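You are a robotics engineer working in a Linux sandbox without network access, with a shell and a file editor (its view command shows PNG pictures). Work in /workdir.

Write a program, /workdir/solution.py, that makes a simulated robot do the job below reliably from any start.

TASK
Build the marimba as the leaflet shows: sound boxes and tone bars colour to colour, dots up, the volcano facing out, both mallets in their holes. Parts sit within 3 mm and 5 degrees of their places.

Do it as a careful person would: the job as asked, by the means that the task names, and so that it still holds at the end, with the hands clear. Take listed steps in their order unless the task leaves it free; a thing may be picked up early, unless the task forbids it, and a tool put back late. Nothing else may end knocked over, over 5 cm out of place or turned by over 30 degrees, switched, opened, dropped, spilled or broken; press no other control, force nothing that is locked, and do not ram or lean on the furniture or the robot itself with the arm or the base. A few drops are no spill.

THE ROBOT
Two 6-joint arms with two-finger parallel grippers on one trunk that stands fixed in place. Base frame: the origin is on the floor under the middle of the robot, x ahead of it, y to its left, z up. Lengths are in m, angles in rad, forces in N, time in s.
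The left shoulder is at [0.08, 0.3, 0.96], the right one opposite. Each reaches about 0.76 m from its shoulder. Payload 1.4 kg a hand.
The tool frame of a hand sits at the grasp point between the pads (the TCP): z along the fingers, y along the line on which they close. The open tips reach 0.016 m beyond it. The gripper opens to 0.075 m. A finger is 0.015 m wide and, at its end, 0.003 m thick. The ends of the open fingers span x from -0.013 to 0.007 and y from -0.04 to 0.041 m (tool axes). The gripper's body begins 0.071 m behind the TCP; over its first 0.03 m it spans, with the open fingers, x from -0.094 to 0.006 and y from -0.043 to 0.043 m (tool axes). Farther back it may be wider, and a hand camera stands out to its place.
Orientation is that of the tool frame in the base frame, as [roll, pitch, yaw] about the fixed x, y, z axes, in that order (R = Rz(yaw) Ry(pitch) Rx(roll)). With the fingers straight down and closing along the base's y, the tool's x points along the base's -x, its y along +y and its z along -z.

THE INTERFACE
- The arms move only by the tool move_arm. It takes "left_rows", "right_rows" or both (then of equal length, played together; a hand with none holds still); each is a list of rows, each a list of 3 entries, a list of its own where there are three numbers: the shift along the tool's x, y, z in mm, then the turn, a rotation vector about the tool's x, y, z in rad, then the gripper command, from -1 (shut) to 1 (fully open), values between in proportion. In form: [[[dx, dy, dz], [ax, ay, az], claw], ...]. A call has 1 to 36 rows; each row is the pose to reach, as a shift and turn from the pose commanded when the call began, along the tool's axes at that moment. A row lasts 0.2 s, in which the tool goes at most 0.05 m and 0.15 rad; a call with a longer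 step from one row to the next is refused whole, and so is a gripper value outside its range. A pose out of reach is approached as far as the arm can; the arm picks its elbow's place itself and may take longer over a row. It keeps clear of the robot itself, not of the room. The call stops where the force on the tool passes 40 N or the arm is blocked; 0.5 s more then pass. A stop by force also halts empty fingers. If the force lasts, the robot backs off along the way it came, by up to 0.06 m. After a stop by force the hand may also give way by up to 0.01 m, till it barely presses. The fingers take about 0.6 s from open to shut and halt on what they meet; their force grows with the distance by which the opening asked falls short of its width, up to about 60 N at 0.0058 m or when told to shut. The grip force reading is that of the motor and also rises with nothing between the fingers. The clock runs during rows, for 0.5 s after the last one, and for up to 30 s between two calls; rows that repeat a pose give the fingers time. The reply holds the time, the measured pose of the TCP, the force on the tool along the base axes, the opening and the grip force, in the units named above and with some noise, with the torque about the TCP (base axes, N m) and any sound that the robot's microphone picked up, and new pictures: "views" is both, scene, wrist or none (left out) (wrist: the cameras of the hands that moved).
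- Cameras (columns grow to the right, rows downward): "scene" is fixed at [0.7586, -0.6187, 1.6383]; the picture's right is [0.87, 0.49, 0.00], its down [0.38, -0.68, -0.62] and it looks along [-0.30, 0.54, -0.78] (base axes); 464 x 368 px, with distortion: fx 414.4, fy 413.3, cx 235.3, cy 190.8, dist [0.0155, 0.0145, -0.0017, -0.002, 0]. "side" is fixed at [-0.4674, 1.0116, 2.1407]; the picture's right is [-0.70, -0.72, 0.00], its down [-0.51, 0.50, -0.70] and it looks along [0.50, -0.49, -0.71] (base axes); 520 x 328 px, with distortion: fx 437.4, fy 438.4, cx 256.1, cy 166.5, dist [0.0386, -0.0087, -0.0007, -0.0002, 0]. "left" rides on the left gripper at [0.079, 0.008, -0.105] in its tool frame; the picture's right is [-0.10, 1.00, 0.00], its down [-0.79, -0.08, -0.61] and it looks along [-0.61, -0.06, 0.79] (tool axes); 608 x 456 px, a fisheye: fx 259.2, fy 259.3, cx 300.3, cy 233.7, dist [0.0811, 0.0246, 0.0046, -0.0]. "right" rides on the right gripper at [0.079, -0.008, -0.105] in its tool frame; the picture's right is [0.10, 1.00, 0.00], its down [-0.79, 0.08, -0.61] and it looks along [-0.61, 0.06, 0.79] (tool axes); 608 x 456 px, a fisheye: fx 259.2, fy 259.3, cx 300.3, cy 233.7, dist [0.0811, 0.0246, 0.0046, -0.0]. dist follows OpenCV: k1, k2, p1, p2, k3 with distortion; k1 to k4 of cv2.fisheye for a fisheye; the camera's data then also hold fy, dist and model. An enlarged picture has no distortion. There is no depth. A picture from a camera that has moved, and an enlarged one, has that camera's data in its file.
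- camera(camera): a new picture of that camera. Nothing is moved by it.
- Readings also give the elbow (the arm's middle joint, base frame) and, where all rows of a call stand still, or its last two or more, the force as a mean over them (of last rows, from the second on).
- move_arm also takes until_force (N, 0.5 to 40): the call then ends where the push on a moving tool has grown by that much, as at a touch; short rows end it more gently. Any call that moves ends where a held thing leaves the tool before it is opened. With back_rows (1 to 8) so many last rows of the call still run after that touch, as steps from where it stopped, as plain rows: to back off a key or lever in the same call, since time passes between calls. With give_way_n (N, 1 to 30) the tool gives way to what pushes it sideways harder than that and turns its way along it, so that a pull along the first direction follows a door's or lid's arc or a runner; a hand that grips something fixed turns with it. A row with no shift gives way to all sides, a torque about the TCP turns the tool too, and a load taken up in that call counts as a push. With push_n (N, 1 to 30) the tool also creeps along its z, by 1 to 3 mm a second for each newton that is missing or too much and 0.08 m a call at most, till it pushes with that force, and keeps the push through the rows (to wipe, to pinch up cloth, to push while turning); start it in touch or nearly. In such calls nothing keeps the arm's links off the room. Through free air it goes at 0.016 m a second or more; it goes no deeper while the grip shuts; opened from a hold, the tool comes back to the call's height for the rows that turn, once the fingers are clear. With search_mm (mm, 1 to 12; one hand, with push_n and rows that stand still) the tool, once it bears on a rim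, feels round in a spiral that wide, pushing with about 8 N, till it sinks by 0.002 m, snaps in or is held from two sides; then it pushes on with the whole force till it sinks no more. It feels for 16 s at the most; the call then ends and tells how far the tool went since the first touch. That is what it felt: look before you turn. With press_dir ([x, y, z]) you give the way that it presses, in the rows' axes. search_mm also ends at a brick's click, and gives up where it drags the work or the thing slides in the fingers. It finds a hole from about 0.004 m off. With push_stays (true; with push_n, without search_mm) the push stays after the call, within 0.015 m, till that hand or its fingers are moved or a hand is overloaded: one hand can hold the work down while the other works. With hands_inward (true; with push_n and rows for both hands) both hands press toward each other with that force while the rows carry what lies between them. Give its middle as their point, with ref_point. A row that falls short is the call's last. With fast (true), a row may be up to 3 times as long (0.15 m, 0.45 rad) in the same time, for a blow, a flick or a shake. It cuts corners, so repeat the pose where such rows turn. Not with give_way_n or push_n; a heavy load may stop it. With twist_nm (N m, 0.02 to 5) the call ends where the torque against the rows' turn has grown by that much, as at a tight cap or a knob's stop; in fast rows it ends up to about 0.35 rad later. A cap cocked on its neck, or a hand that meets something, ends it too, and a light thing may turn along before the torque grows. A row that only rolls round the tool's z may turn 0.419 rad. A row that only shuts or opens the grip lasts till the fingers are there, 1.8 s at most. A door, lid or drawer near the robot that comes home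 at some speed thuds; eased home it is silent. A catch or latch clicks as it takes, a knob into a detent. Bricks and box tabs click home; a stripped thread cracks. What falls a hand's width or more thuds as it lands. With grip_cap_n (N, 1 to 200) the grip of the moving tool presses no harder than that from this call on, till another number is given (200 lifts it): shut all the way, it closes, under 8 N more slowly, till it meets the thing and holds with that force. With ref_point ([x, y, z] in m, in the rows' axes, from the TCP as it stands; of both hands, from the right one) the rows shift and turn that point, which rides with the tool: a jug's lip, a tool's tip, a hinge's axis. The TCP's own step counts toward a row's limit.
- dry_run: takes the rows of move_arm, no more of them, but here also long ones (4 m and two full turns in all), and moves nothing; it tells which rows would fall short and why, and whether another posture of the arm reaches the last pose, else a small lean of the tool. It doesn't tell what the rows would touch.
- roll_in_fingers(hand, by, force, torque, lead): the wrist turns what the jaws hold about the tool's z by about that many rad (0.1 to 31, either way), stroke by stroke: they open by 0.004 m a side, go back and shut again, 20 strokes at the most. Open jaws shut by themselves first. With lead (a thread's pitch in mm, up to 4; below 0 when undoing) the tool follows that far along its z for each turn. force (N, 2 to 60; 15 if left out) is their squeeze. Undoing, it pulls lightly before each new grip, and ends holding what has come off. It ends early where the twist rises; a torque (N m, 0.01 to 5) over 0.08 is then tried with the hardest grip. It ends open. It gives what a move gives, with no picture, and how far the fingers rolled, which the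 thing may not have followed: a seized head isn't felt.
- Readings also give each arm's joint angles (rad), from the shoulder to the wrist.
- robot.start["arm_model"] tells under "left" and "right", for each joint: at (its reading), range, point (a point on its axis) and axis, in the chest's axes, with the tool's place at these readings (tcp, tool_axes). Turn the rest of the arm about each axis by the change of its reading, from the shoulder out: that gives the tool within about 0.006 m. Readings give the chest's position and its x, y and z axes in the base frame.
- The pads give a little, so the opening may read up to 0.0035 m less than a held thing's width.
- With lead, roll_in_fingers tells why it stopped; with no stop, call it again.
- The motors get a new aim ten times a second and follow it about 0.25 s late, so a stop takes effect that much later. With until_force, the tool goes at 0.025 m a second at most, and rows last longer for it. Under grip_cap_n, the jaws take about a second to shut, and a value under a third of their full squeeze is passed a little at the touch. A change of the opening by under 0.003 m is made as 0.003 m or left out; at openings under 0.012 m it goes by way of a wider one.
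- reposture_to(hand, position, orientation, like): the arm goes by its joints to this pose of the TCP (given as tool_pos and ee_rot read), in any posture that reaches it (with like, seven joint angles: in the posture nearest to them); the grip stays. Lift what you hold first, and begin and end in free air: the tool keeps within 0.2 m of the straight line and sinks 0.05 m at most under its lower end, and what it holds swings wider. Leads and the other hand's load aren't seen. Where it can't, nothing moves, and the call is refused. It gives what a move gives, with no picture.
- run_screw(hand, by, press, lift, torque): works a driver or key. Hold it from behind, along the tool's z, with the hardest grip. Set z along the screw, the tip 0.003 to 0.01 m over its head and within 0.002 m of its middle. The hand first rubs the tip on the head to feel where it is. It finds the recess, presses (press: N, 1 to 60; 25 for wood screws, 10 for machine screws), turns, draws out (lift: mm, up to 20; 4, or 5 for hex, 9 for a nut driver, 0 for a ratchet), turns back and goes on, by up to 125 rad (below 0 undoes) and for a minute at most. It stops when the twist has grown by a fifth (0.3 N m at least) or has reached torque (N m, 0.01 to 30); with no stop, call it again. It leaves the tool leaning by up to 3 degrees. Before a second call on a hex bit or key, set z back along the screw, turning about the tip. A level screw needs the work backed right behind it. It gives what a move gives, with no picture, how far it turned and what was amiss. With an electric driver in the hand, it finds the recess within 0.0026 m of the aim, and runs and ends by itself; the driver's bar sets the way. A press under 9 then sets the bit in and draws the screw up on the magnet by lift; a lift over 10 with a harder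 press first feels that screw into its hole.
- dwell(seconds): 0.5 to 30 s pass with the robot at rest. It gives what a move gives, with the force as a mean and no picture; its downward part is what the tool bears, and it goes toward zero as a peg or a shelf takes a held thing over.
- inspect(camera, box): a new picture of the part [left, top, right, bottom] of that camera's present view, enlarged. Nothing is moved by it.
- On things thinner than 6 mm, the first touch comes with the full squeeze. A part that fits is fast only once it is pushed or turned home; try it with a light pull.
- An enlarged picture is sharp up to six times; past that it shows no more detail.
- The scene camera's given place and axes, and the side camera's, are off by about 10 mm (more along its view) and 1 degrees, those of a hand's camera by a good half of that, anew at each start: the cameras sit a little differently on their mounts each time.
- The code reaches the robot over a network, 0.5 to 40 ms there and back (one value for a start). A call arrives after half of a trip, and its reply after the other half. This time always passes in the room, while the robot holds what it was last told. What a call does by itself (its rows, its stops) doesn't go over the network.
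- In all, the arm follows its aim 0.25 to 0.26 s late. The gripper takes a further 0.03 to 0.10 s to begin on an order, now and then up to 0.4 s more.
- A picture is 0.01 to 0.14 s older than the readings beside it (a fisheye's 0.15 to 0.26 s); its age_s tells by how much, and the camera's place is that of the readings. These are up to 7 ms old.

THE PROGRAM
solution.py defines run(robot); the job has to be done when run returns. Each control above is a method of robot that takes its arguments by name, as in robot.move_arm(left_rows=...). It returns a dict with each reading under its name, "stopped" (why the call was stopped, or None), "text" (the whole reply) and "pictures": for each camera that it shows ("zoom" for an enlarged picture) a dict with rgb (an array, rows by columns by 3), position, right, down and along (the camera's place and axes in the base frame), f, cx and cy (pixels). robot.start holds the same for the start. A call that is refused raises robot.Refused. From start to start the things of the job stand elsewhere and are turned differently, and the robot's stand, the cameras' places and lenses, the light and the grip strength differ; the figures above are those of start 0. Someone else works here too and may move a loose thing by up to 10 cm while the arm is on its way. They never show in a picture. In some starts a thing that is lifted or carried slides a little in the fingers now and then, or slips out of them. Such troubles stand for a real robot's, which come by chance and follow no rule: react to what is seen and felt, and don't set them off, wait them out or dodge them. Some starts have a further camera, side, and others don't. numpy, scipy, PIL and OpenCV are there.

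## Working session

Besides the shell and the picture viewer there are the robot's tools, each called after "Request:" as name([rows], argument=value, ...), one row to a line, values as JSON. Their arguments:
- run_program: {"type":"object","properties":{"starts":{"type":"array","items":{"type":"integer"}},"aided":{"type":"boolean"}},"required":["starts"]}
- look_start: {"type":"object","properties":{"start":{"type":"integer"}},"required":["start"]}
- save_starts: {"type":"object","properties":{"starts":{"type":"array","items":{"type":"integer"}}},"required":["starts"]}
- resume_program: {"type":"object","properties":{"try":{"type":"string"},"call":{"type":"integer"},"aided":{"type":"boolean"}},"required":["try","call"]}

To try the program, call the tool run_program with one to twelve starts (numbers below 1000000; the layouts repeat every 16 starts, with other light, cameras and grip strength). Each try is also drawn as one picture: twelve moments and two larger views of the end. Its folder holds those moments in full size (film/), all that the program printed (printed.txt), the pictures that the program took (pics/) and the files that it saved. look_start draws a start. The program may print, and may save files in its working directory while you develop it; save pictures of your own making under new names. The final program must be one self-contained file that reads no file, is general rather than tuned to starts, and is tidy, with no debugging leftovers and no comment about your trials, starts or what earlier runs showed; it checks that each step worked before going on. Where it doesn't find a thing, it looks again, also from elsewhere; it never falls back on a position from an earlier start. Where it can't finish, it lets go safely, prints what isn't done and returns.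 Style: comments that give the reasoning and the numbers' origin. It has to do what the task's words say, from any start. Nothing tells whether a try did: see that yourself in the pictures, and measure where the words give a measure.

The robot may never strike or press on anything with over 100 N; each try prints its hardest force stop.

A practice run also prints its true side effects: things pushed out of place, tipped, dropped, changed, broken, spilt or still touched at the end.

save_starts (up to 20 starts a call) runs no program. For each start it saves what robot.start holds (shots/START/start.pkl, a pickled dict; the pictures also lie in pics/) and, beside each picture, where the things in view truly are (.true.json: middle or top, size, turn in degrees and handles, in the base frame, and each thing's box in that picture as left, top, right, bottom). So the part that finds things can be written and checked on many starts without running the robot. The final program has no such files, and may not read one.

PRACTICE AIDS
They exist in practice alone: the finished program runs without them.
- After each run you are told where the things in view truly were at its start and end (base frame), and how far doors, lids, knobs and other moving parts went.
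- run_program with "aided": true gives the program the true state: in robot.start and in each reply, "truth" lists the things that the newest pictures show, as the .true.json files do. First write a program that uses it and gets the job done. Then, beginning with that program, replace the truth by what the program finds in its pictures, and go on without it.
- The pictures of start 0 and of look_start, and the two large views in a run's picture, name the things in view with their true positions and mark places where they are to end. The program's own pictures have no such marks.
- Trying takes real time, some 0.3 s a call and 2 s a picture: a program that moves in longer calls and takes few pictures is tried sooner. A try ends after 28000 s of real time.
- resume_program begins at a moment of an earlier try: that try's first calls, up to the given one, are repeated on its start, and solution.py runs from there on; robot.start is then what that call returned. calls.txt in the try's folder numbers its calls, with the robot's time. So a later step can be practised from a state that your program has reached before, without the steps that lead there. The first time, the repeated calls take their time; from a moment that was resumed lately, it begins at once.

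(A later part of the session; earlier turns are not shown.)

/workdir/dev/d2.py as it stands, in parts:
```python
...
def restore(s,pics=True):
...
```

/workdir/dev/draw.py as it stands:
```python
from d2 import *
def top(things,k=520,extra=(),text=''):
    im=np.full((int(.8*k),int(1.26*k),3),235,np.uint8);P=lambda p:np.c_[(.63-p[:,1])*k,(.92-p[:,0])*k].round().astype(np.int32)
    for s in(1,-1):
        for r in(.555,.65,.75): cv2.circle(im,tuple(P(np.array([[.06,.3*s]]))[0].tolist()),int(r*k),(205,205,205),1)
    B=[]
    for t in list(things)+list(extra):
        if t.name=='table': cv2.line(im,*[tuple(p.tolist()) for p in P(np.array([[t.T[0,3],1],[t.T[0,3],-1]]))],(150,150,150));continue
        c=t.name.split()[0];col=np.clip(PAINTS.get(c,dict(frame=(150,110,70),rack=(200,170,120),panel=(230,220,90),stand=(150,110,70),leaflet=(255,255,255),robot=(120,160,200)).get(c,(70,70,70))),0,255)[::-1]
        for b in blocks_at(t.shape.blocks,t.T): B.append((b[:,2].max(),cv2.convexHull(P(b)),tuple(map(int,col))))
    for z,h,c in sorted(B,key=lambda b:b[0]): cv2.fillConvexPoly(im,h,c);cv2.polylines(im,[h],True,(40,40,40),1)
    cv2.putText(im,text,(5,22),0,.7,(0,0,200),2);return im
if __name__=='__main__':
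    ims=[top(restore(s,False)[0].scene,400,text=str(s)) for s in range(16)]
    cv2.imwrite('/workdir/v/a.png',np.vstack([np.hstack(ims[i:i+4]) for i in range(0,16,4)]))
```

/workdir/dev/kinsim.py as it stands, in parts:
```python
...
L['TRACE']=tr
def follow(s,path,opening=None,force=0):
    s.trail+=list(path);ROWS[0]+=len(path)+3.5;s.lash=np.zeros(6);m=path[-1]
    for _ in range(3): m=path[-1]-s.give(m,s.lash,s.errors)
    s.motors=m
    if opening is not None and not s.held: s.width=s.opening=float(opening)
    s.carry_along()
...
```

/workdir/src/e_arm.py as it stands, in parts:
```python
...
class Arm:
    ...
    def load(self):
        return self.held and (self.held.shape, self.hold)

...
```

```bash
cd /workdir/dev; export OMP_NUM_THREADS=1; sed -i "s/s.trail+=list(path);/s.__dict__.setdefault('trail',[]).extend(path);/; s/def follow(s,path,opening=None,force=0)/def follow(s,path,opening=None,rest=1,force=0)/" kinsim.py; (SRCDIR=src_ctx10 python kinsim.py 0 1 9 > /tmp/k2.txt 2>&1 &) ; SRCDIR=src_ctx10 timeout 570 python kinsim.py 13 14 15 > /tmp/k3.txt 2>&1; cat /tmp/k2.txt /tmp/k3.txt | cut -c1-900; cp /tmp/hn/* /tmp/; cat > draw6.py <<'E'
"draw6.py S:i ...: states of kinsim histories"
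from draw import *
ims=[]
for a in sys.argv[1:]:
    s,i=map(int,a.split(':'));H=pickle.load(open(f'/tmp/hist{s}.pkl','rb'));w=restore(s,False)[0]
    for n,t in H[i].items(): w[n].T=t
    ims.append(top(w.scene,420,text=f'{s}:{i}'))
while len(ims)%3: ims.append(ims[0]*0)
cv2.imwrite('/workdir/v/a0.png',np.vstack([np.hstack(ims[i:i+3]) for i in range(0,len(ims),3)]))
E
python draw6.py 0:0 1:0 9:0 13:0 14:0 15:0
```

```text
L0 seated 19 70s sim 896s .| redB R8.5 H p1.9 .[8.3] | drag orangeB L(1,86) | orangeB L8.0 H H p0.4 ..[inf] [2.1] | push purpleB R(-5,26) .[inf] [inf,39.6,inf,25.7] | push frame L(-45,-120) | tealB L4.1 H p0.6 [31.6] [31.4,15.0,inf,inf] | RAKE secondM L0.7 [8.4] | push* stand L(-85,14) lay | panel L4.6 H H p0.6 [5.7] | push stand L(64,-24) ...[3.6] | push redb L(-51,-7) .......
L1 seated 19 125s sim 828s | redB R6.9 H H p0.8 ..[13.2] [12.8,inf,40.6,8.6,inf] | push rack L(36,12) | greenB L4.4 H p0.3 ..[8.5] | push blueB R(-21,-126) [4.6] | push blueB R(-21,-126) .[20.6] [20.8,inf,inf,inf,15.9] | push frame L(106,-3) .........[inf] [inf,41.0,39.8,29.5] | push frame L(-63,-111) [9.8] | push tealb L(-77,37) [4.2] | push tealb L(-37,10) ...
L9 seated 19 60s sim 887s | redB R4.3 H p0.4 ..| greenB R4.8 H p0.5 | purpleB L5.3 H H p1.0 | pinkB L6.5 H H p0.8 [11.7] | drag tealB L(1,128) [6.9] | drag tealB L(0,68) [3.2] | drag tealB L(0,86) .[inf] [inf,inf,inf,17.5] | push frame R(-82,25) | blueB R5.3 H p0.4 ........| pinkb L5.1 H H p0.5 ..
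L13 seated 19 105s sim 979s .....[12.1] [inf] [9.0] | drag pinkB R(1,-68) [12.1] [inf] [5.9] | drag pinkB R(2,-128) | pinkB R5.6 H H p0.4 [12.1] [inf] [9.7,13.4,11.9,5.6,14.1] | push rack R(-38,-1) .[inf] [inf,inf,inf,39.9] | push frame L(-9,-25) [inf] [inf,inf,inf,39.3] | push frame L(-40,-122) [inf] [inf,14.2,inf,29.9] | RAKE firstM L0.7 [7.5] | push* purpleB L(14,85) [6.5] | push* purpleB L(-127,-12) lay .[11.4] | push stand L(-2,-86) [8.5] | push stand L(-8,106) .[6.0] | push stand L(-19,-18) ...[7.0] | push redb L(-52,3) ....[4.8] | push blueb R(-100,-80) ...
L14 seated 19 169s sim 914s .| yellowB R6.6 H H p0.4 | ASIDE blueB | greenB L5.5 H p0.9 [9.4] | drag orangeB R(1,106) | orangeB L4.9 H p0.9 .[28.5] [32.9] [13.0] [16.0,40.3,40.2,5.9,inf] | push rack L(38,-0) .[inf] [26.2] [inf,inf,inf,inf,14.2] | push frame L(22,-64) | purpleB L4.7 H H p0.9 [28.0] [28.0,inf,inf,13.3,18.6] | push rack L(-10,-24) [29.0] [16.7,40.2,40.3,11.0,16.4] | push rack L(-106,4) | pinkB R6.3 H p1.3 ......| blueb R5.1 H p1.3 .[5.5] | push pinkb L(-38,-5) ...
L15 seated 19 96s sim 834s ...[inf] [inf,inf,inf,9.7,inf] | push rack R(38,-0) | greenB R5.0 H p0.3 | blueB R7.1 H H p0.3 | purpleB L7.3 H H p0.4 .[32.8] [32.4,38.4,38.4,29.4,16.2] | push frame L(106,-0) | tealB L4.7 H H p0.6 ........[24.2] [24.2,inf,inf,inf] | drag pinkb L(23,64) | pinkb L5.2 H p0.7 ..
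```

View /workdir/v/a0.png

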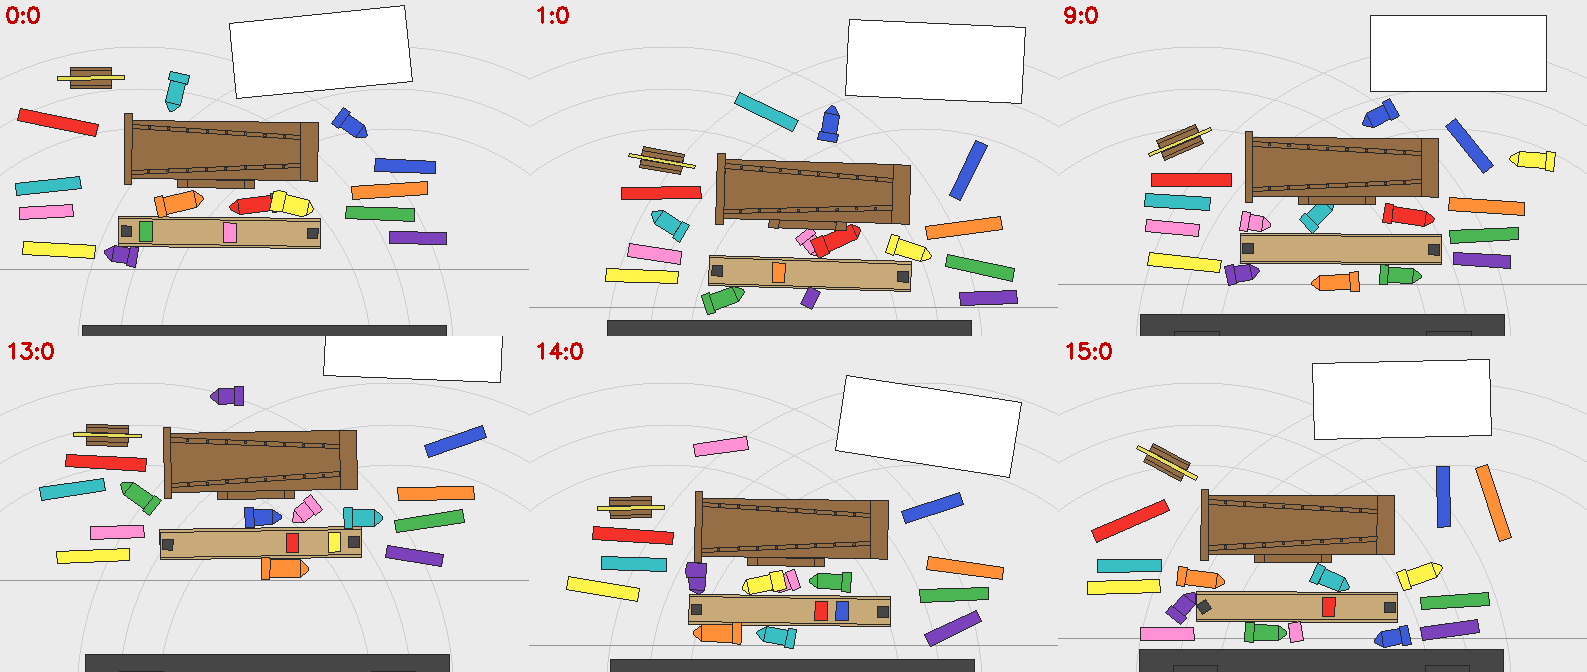

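```bash
cd /workdir; wc -l src/*; cat src/j_nudge.py
```

```text
   114 src/a_geom.py
   214 src/b_shape.py
   148 src/c_models.py
   306 src/d_fit.py
   349 src/e_arm.py
   191 src/f_find.py
   557 src/g_world.py
   326 src/h_plan.py
   308 src/i_hands.py
   308 src/j_nudge.py
   321 src/k_task.py
  3142 total
# ======================================================================================
# Nudging: what the fingers can't get round is first dragged, pushed or raked to where they can
# ======================================================================================

# Attitudes of the tool against the arm's plane: leaning outward, leaning sideways, and rolled.
STANCES = np.array([ry(-out) @ rx(aside) @ rz(roll) @ FINGERS_DOWN for out, aside, roll in
                    DEG * grid((-20, 0, 15, 28, 38, 46, 53, 60, 67), (0, -18, 18, -36, 36), (0, -45, 45, -85, 85, -108, 108))])
SHUT_TIPS, SHUT_SHANKS = MM * grid((-4.6, 6), (-3, 3), [FINGER_TIP]), MM * grid((-28.7, 6), (-7, 7), [-12])
STROKES = MM * np.array([16, 26, 38, 52, 68, 86, 106, 128])
# A press (N) that stands out from the joints' friction, the least force that slides the frame,
# and the share of a drag that a bar and other things follow.
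PRESS, FRAME_DRAG, BAR_FOLLOWS, OTHER_FOLLOWS = 5, 6, 0.5, 0.8
# A push starts this far off the side, and is made longer by that and by what the hand stays behind.
STAND_OFF, PUSH_SLACK = 5 * MM, 12 * MM

# The tool's pose at the start, the touched point in the thing's axes, its move, and the thing's pose after that.
Nudge = collections.namedtuple("Nudge", "arm tool point move press follows end")
# What nudging a thing is for. Of many poses of it, `rough` gives the prices (infinite where they are no good)
# and `lure` how far they are from good ones; `exact` gives the price of the pose that it is supposed to have.
Aim = collections.namedtuple("Aim", "rough exact lure")


def touches(group):
    """Free points along the top and side faces of the first of some things, in its own axes, with
    their normals. The frame is too heavy to be dragged by its top."""
    found, thing, shape = [], group[0], group[0].shape
    top, blocks = carry(thing.T, shape.hull)[:, 2].max(), shape.blocks[:2 if thing.name in PARTS else None]
    for block in blocks[np.ptp(blocks, axis=1).max(1) > 0.025].reshape(-1, 2, 2, 2, 3):
        for face in (block[0], block[1], block[:, 0], block[:, 1], block[:, :, 0], block[:, :, 1]):
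            middle, spans = face.mean((0, 1)), [(face[1] - face[0]).mean(0) / 2, (face[:, 1] - face[:, 0]).mean(0) / 2]
            normal = unit(np.cross(*spans))
            normal *= np.sign(normal @ (middle - block.mean((0, 1, 2))))
            long = max(spans, key=lambda span: norm(thing.T[:2, :3] @ span))
            count = np.searchsorted([0.024, 0.12, 0.22], norm(thing.T[:2, :3] @ long))
            for share in np.arange(-count, count + 1) / max(count, 1):
                point, rise = middle + share * (long - 0.009 * unit(long)), thing.T[2, :3] @ normal
                height = spot(thing.T, point)[2]
                if abs(rise) < 0.3 and height > TABLE_TOP + 5 * MM or shape is not FRAME and rise > 0.8 and height > top - 0.025:
                    found.append((point, normal))
    return [(point, normal) for point, normal in found
            if trace(spot(thing.T, point + 0.04 * normal), -(thing.T[:3, :3] @ normal)[None], group)[0][0] > 0.038]


def towed(thing, T, point, ways, lengths):
    """The poses (ways, lengths) of a thing whose point is moved in straight lines. It swings in behind
    that point like a trailer: at the rate at which the rubbing of all its underside is least."""
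    hitch, outline = spot(T, point), carry(T, thing.shape.hull)[:, :2]
    lever = (spot(T, thing.shape.middle) - hitch) * [1, 1, 0]
    rate = norm(lever) / (lever @ lever + norm(outline - (hitch + lever)[:2]).max() ** 2)
    before = np.arctan2(np.cross(-ways, lever)[:, 2], -ways @ lever)[:, None]
    turn = 2 * np.arctan(np.tan(before / 2) * np.exp(-rate * lengths)) - before
    return pose(rz(turn), hitch + ways[:, None] * lengths[:, None]) @ shift(-hitch) @ T


class Nudges:
    """A best-first search for strokes that bring a thing, and the things that ride on it, to a good pose.
    `loads` names the arms that may be used, each with the mallet that it rakes with or None for its shut fingers."""

    def __init__(self, world, thing, loads):
        self.world, self.thing, self.loads, group = world, thing, loads, world.group(thing)
        self.blocks = blocks_at(solid(group), inv(self.thing.T))
        self.spaces = [world.space(arm, group, HOME) for arm in loads]
        self.touches = touches(group)
        # Loose parts on the table may be shoved along, at a price, unless they lie near its edge.
        self.edge = world["table"].T[0, 3]
        others = [thing for thing in world.scene if thing not in group and not world.holder(thing)]
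        loose = [thing for thing in others if thing.name in PARTS and thing.centre[2] < TABLE_TOP + 0.03
                 and thing.centre[0] > self.edge + 0.07]
        self.firm, self.loose = solid([thing for thing in others if thing not in loose]), solid(loose + [world["trunk"]])

    def stances(self, space, T, point, normal):
        """The best few poses of the tool for touching a point, with their prices."""
        arm, load, place, side = space.arm, self.loads[space.arm], spot(T, point), T[:3, :3] @ normal * [1, 1, 0]
        R = rz(np.arctan2(place[1] + 0.3 * arm.side, place[0] - 0.06)) @ STANCES
        tips = (carry(load[1], load[0].hull) if load else SHUT_TIPS) @ np.swapaxes(R, 1, 2)
        lowest = tips[..., 2].min(1, keepdims=True)
        weights = np.exp((lowest - tips[..., 2]) / (2 * MM))
        tools = pose(R, place - np.c_[np.einsum("nk,nkc->nc", weights, tips[..., :2]) / weights.sum(1)[:, None], lowest])
        if load:
            # A smooth stick that leans over the thing would only ride up on its edge.
            sticks = R @ load[1][:3, 2]
            tools = shift(-2 * MM * UP) @ tools[sticks @ side > -0.35 * sticks[:, 2]]
        elif self.thing.shape is FRAME:
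            # Against that much weight, so would a finger whose flank leads its tip.
            tools = tools[(SHUT_SHANKS @ np.swapaxes(R, 1, 2) @ -side).max(1) < (tips @ -side).max(1) + 7 * MM]
        own, tools = blocks_at(self.blocks, T), tools[arm.solve(tools)[1] > -0.2]
        if norm(side) > 0.8:
            # The tip starts so far off the side that what is above it clears the thing's top edge.
            gaps = np.arange(STAND_OFF, 0.05, 0.003)
            trials = (shift(np.outer(gaps, side))[:, None] @ tools).reshape(-1, 4, 4)
            front = blocks_at(load[0].blocks, trials @ load[1]) if load else hand_blocks(trials, 0.0)[:, :8]
            clear = (clearance(front, own, STAND_OFF) > 0.7 * STAND_OFF).reshape(len(gaps), -1)
            tools = trials.reshape(len(gaps), -1, 4, 4)[clear.argmax(0), np.arange(len(tools))][clear.any(0)]
        elif load:
            tools = tools[:0]
        q, margin = arm.solve(shift(np.outer([3 * MM, 30 * MM], UP))[:, None] @ tools)
        good = margin.min(0) > 0.02
        tools, q, margin = tools[good], q[:, good], margin[0, good]
        room = np.minimum(self.room(space, q[0], own), self.room(space, q[1]))
        prices = np.where(room > 0, tightness(room / 2) + strain(q[0], margin) + 0.7 * (1 + tools[:, 2, 2]), np.inf)
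        chosen = assorted(tools, prices, 3)
        return tools[chosen], prices[chosen]

    def room(self, space, q, also=None, force=(0, 0, 0)):
        load = self.loads[space.arm]
        room = space.room(q, np.ptp(load[0].hull[:, 0]) if load else 0.0, 2 * ROOMY, also, force)
        return np.minimum(room, space.load_room(q, load)) if load and len(q) else room

    def strokes(self, T):
        """Every stroke that can be made with the thing at this pose, and its price."""
        at_first = [clearance(blocks_at(self.blocks, T[None]), blocks, MM)[0] for blocks in (self.firm, self.loose)]
        centre = spot(T, self.thing.shape.middle)
        nearest, farthest = min(centre[0], self.edge + 0.02), max(shoulder_distance(centre), 0.6 if self.thing.name in PARTS else 1)
        for point, normal in self.touches:
            stances = [(space, *self.stances(space, T, point, normal)) for space in self.spaces]
            if not any(len(tools) for _, tools, _ in stances):
                continue
            inward = -T[:3, :3] @ normal
            pushes = abs(inward[2]) < 0.6
            angles = (np.arctan2(inward[1], inward[0]) + np.array([0, -1, 1]) * (10 if any(self.loads.values()) else 20) * DEG if pushes
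                      else heading(self.world["rack" if "rack" in self.world.things else "frame"].T) + np.arange(16) * np.pi / 8)
            ways, follows = rz(angles)[..., 0], 1 if pushes else BAR_FOLLOWS if self.thing.shape in BARS else OTHER_FOLLOWS
            ends = towed(self.thing, T, point, ways, follows * STROKES)
            firm, loose = (np.maximum(min(first, 0) - clearance(blocks_at(self.blocks, ends.reshape(-1, 4, 4)), blocks, MM), 0)
                           .reshape(ends.shape[:2]) for first, blocks in zip(at_first, (self.firm, self.loose)))
            # A pushed thing may stray by 15 degrees, a dragged one by 5, and even so it has to stay on the table.
            fine = (firm < 2.5 * MM) & (spot(ends, self.thing.shape.middle)[..., 0] - (0.27 if pushes else 0.09) * STROKES > nearest)
            if pushes:
                fine &= (ends[..., :3, :3] @ -normal * ways[:, None]).sum(-1) > np.cos(35 * DEG)
            else:
                below = spot(T, point) + ways[:, None] * (STROKES[:, None] + 4 * MM) - 4 * MM * UP
                below = np.einsum("wkij,wkj->wki", inv(ends)[..., :3, :3], below - ends[..., :3, 3])
                fine &= self.thing.shape.depth_inside(below.reshape(-1, 3)).reshape(fine.shape) > 0
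            fine = np.logical_and.accumulate(fine, 1)
            # Moving a thing outward is dear where it could end beyond all reach.
            outward = np.maximum(shoulder_distance(spot(ends, self.thing.shape.middle)) - farthest, 0)
            price = 1 + 0.3 * pushes + STROKES / 0.15 + np.cumsum(np.minimum(loose / 0.01, 1), 1) * 0.6 + outward / 0.005
            for space, tools, prices in stances:
                for tool, own_price in zip(tools, prices):
                    q, margin = space.arm.solve(shift(ways[:, None] * (STROKES[:, None] + pushes * PUSH_SLACK) + 3 * MM * UP) @ tool)
                    good, room = np.logical_and.accumulate(fine & (margin > 0.01), 1), np.zeros(fine.shape)
                    room[good] = self.room(space, q[good], force=-PRESS * UP * (not pushes))
                    room = np.minimum.accumulate(room, 1)
                    for way, k in zip(*np.nonzero(room > 0)):
                        yield (price[way, k] + own_price + tightness(room[way, k]) / 2,
                               Nudge(space.arm, tool, point, ways[way] * STROKES[k], 0 if pushes else PRESS, follows, ends[way, k]))

    def marks(self, poses):
        """Coordinates in which poses lie about as far apart as their points do."""
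        turn = (poses @ inv(self.thing.T))[..., :2, 0]
        return np.concatenate([spot(poses, self.thing.shape.middle)[..., :2], 0.8 * self.thing.shape.radius * turn], -1)

    def first(self, aim, rounds):
        """The price of the cheapest series of strokes, and the first of them. If no good pose is found,
        a series that gets well toward one will do, at a guessed price; failing that there is no stroke."""
        poses, spent, firsts, opened, checked = self.thing.T[None], np.zeros(1), [None], [], set()
        prices, lures, marks = np.full(1, np.inf), aim.lure(poses), self.marks(poses)
        cells, best = {tuple(np.round(marks[0] / 0.009))}, (np.inf, None)
        for _ in range(rounds):
            tried = (norm(marks[:, None] - marks[opened]) < 0.022).any(1)
            promise = np.where(tried | (spent + 2 > best[0]), np.inf, spent + lures / 0.04)
            if np.isinf(promise.min()):
                break
            k, fresh = promise.argmin(), []
            opened.append(k)
            strokes = list(self.strokes(poses[k]))
            tools = inv(poses[k]) @ np.reshape([nudge.tool for _, nudge in strokes], (-1, 4, 4))
            costs = spent[k] + np.array([price for price, _ in strokes]) + (k == 0) * self.world.shunning(self.thing, tools)
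            for j in np.argsort(costs):
                cell = tuple(np.round(self.marks(strokes[j][1].end) / 0.009))
                fresh += [] if cell in cells else [j]
                cells.add(cell)
            if not fresh:
                continue
            ends = np.array([strokes[j][1].end for j in fresh])
            firsts += [firsts[k] or strokes[j][1] for j in fresh]
            poses, spent, marks = np.concatenate([poses, ends]), np.append(spent, costs[fresh]), np.vstack([marks, self.marks(ends)])
            prices, lures = np.append(prices, aim.rough(ends)), np.append(lures, aim.lure(ends))
            for _ in range(5):
                # A stroke never ends quite as planned, so a pose is worth less if those round it are no good.
                good = np.nonzero(np.isfinite(prices))[0]
                apart = norm(marks[good, None] - marks)
                weights = np.exp(-0.5 * (apart / (0.006 + 0.15 * apart[:, :1])) ** 2)
                totals = spent[good] + 1.5 * prices[good] + 6 * (weights * (prices > prices[good, None] + 2)).sum(1) / weights.sum(1)
                if not len(good) or good[totals.argmin()] in checked:
                    best = (totals.min(), firsts[good[totals.argmin()]]) if len(good) else best
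                    break
                j = good[totals.argmin()]
                with self.world.supposing(self.thing, poses[j]):
                    exact = aim.exact()
                alike = (apart[totals.argmin()] < 0.012) & ~np.isin(np.arange(len(prices)), list(checked))
                prices[alike] += max(exact - prices[j], 0)
                checked.add(j)
                best = min(best, (totals.min() + 1.5 * exact, firsts[j]), key=lambda entry: entry[0])
        TRACE('search', self.thing.name, len(opened), len(poses), round(best[0], 1), round(lures[0], 3), round(lures.min(), 3))
        guesses = np.where(lures < lures[0] - 0.025, 20 + spent / 3 + 14 * lures / (lures[0] + 1e-9), np.inf)
        return best if best[1] else (guesses.min(), firsts[guesses.argmin()])


def nudge(world, thing, plan):
    """Come down on the thing or beside it, make the stroke, and find it again."""
    TRACE('do', 'nudge', thing, plan)
    arm, planned = plan.arm, thing.T
    world.attempt = thing, inv(planned) @ plan.tool

    def tip():
        return arm.hold[:3, 3] if arm.held else SHUT_TIPS.mean(0)

    touch = spot(plan.tool, tip()) - spot(planned, plan.point)
    world.park(world.other(arm))
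    world.travel(arm, arm.solve(shift(0.03 * UP) @ plan.tool)[0], None if arm.held else 0.0)
    world.look(arm, [thing] + [arm.held] * bool(arm.held), thing.centre)
    tool = shift(spot(thing.T, plan.point) + touch - spot(plan.tool, tip())) @ plan.tool
    if max(thing.away_from(planned), gap(tool, plan.tool)[0]) > 10 * MM:
        raise Setback(f"the {thing.name} isn't quite where it was")
    arm.glide(shift(HOVER * UP) @ tool)
    arm.settle(tool, tip()[None], 2 * MM, UP)
    arm.glide(tool)
    slack, before = 0 if plan.press else PUSH_SLACK, thing.T
    world.suspects.add(thing.name)
    went = arm.haul(plan.move + slack * unit(plan.move), plan.press, FRAME_DRAG if thing.shape is FRAME else 0.4 * plan.press)
    world.slide(thing, towed(thing, before, plan.point, unit(went[None]), plan.follows * np.array([max(norm(went) - slack, 0)]))[0, 0])
    arm.glide(shift(0.03 * UP - slack * unit(went)) @ arm.tool)
    arm.start_afresh()
    world.track(thing, [world.picture(arm.name, PAST_FINGERS)] + world.close_ups(thing.centre, thing.shape.radius + 0.06),
                norm(went) / 3 + 0.01)
    swept = blocks_at(thing.shape.blocks, blend(before, thing.T, np.linspace(0.2, 1, 5))).reshape(-1, 8, 3)
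    world.suspects |= {other.name for other in world.scene if other.name in PARTS and other not in [*world.group(thing), arm.held]
                       and other.name not in world.seated and clearance(solid([other])[None], swept, MM)[0] < -2 * MM}
    world.look(arm, [thing], thing.centre)
    TRACE('nudged', thing, before, plan.end)
    if thing.away_from(before) < 0.3 * norm(carry(plan.end, thing.shape.hull) - carry(planned, thing.shape.hull)).max():
        raise Setback(f"the {thing.name} hardly moved")


def grasp_prices(world, lead, shape, poses, slacks, without=()):
    """A function that tells, for poses of `lead`, the price of the best grasp on a part that goes along
    with it from one of `poses`. Only some of the grasps are tried that the things in between leave free."""
    grasps, group = grasps_of(shape).leaning(leans_at(shape, poses[0])[:3]), world.group(lead)
    tools = (poses[:, None] @ (grasps.T @ grasps.lean)).reshape(-1, 4, 4)
    steep = np.nonzero(tools[:, 2, 2] < (0.1 if lead.shape is FRAME else -0.4))[0]
    tools, grasps = tools[steep], grasps[steep % len(grasps)]
    blocks = hand_blocks(tools, grasps.width + slacks[0])
    room = (blocks[..., 2].min(-1) - TABLE_TOP - PADS[:HAND_BLOCKS]).min(-1)
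    around = [thing for thing in group if thing.shape is not shape]
    if around:
        room[room > 0] = clearance(blocks[room > 0], solid(around), ROOMY, PADS[:HAND_BLOCKS])
    chosen = assorted(tools, np.where(room > 0, grasps.cost + tightness(room), np.inf), 110)
    grasps = Grasps(inv(lead.T) @ tools[chosen], grasps.width[chosen], (grasps.cost + bool(around) * tightness(room))[chosen])
    spaces = [world.space(arm, group + list(without), HOME) for arm in world.arms.values()]

    def prices(leads):
        least = np.full(len(leads), np.inf)
        for stops in (Stops(space, shape, leads, grasps, slacks[[0, 2]]) for space in spaces):
            np.minimum.at(least, stops.place, stops.cost)
        return least

    return prices


def hindrance_prices(world, lead, thing):
    """A function that tells, for poses of `lead`, the price of the best grasp on another thing that stays put."""
    group, blocks, costs = world.group(lead), [], []
    for arm in world.arms.values():
        stops = Stops(world.space(arm, group + [thing], HOME), thing.shape, thing.T[None],
                      grasps_of(thing.shape).leaning(leans_at(thing.shape, thing.T)), TAKING_SLACKS[:2])
        tools = stops.poses @ stops.grasps.T @ stops.grasps.lean
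        hands = hand_blocks(tools, stops.opening)
        chosen = assorted(tools, stops.cost - clearance(hands, solid(group), ROOMY, PADS[:HAND_BLOCKS]) / 0.02, 20)
        blocks, costs = blocks + list(hands[chosen]), costs + list(stops.cost[chosen])

    def prices(leads):
        rooms = [clearance(blocks_at(hand, lead.T @ inv(leads)), solid(group), 2 * ROOMY, PADS[:HAND_BLOCKS]) for hand in blocks]
        return np.min([np.where(room > 0, cost + tightness(room / 2), np.inf) for room, cost in zip(rooms, costs)]
                      + [np.full(len(leads), np.inf)], 0)

    return prices


def shoulder_distance(points):
    return np.hypot(points[..., 0] - 0.06, np.abs(points[..., 1]) - 0.3)


def no_lure(poses):
    return np.zeros(len(poses))


def out_of_line(lead, thing):
    """A function that tells, for poses of `lead`, how far it reaches into the lane from the nearer shoulder to a thing."""
    way = unit((thing.centre - (0.06, np.copysign(0.3, thing.centre[1]), 0)) * [1, 1, 0])
    lane = blocks_at(cuboid((-0.25, 0), (-0.1, 0.1), (0, 0.2))[None], pose(rz(np.arctan2(way[1], way[0])), thing.centre))
    return lambda poses: -clearance(blocks_at(lead.shape.blocks, poses), lane, 0)


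def ways_to_the_open(world, lead):
    """A function that tells, for poses of a thing, how far it has to go, round what else is there,
    to open table that fingers pointing down can reach (0.53 m from a shoulder)."""
    step, group = 0.015, world.group(lead)
    xs, ys = (np.arange(low - 0.05, high + 0.05, step) for low, high in WORK_AREA.T)
    cells, others = grid(xs, ys, [TABLE_TOP]), [thing for thing in world.scene if thing not in group and not world.holder(thing)]
    posts = blocks_at(MM * cuboid((-1, 1), (-1, 1), (0, 200))[None], shift(cells))
    room, firm = (np.minimum(clearance(posts, solid(things), 0.07), cells[:, 0] - world["table"].T[0, 3])
                  for things in (others, [thing for thing in others if thing.name not in PARTS]))
    slowness = (1 + 2 * (room < 0.03) + 2 * (firm < 0.035) + 30 * (firm < 0.012)).reshape(len(xs), -1)
    far = np.where((firm > 0.06) & (room > 0.04) & (shoulder_distance(cells) < 0.53), 0.0, 9).reshape(slowness.shape)
    for _ in range(len(ys)):
        far = np.min([np.roll(far, tuple(way.astype(int)), (0, 1)) + step * norm(way) * slowness for way in grid(*[(-1, 0, 1)] * 2)], 0)
    return lambda poses: map_coordinates(far, ((spot(poses, lead.shape.middle) - cells[0])[:, :2] / step).T, order=1, mode="nearest")
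```

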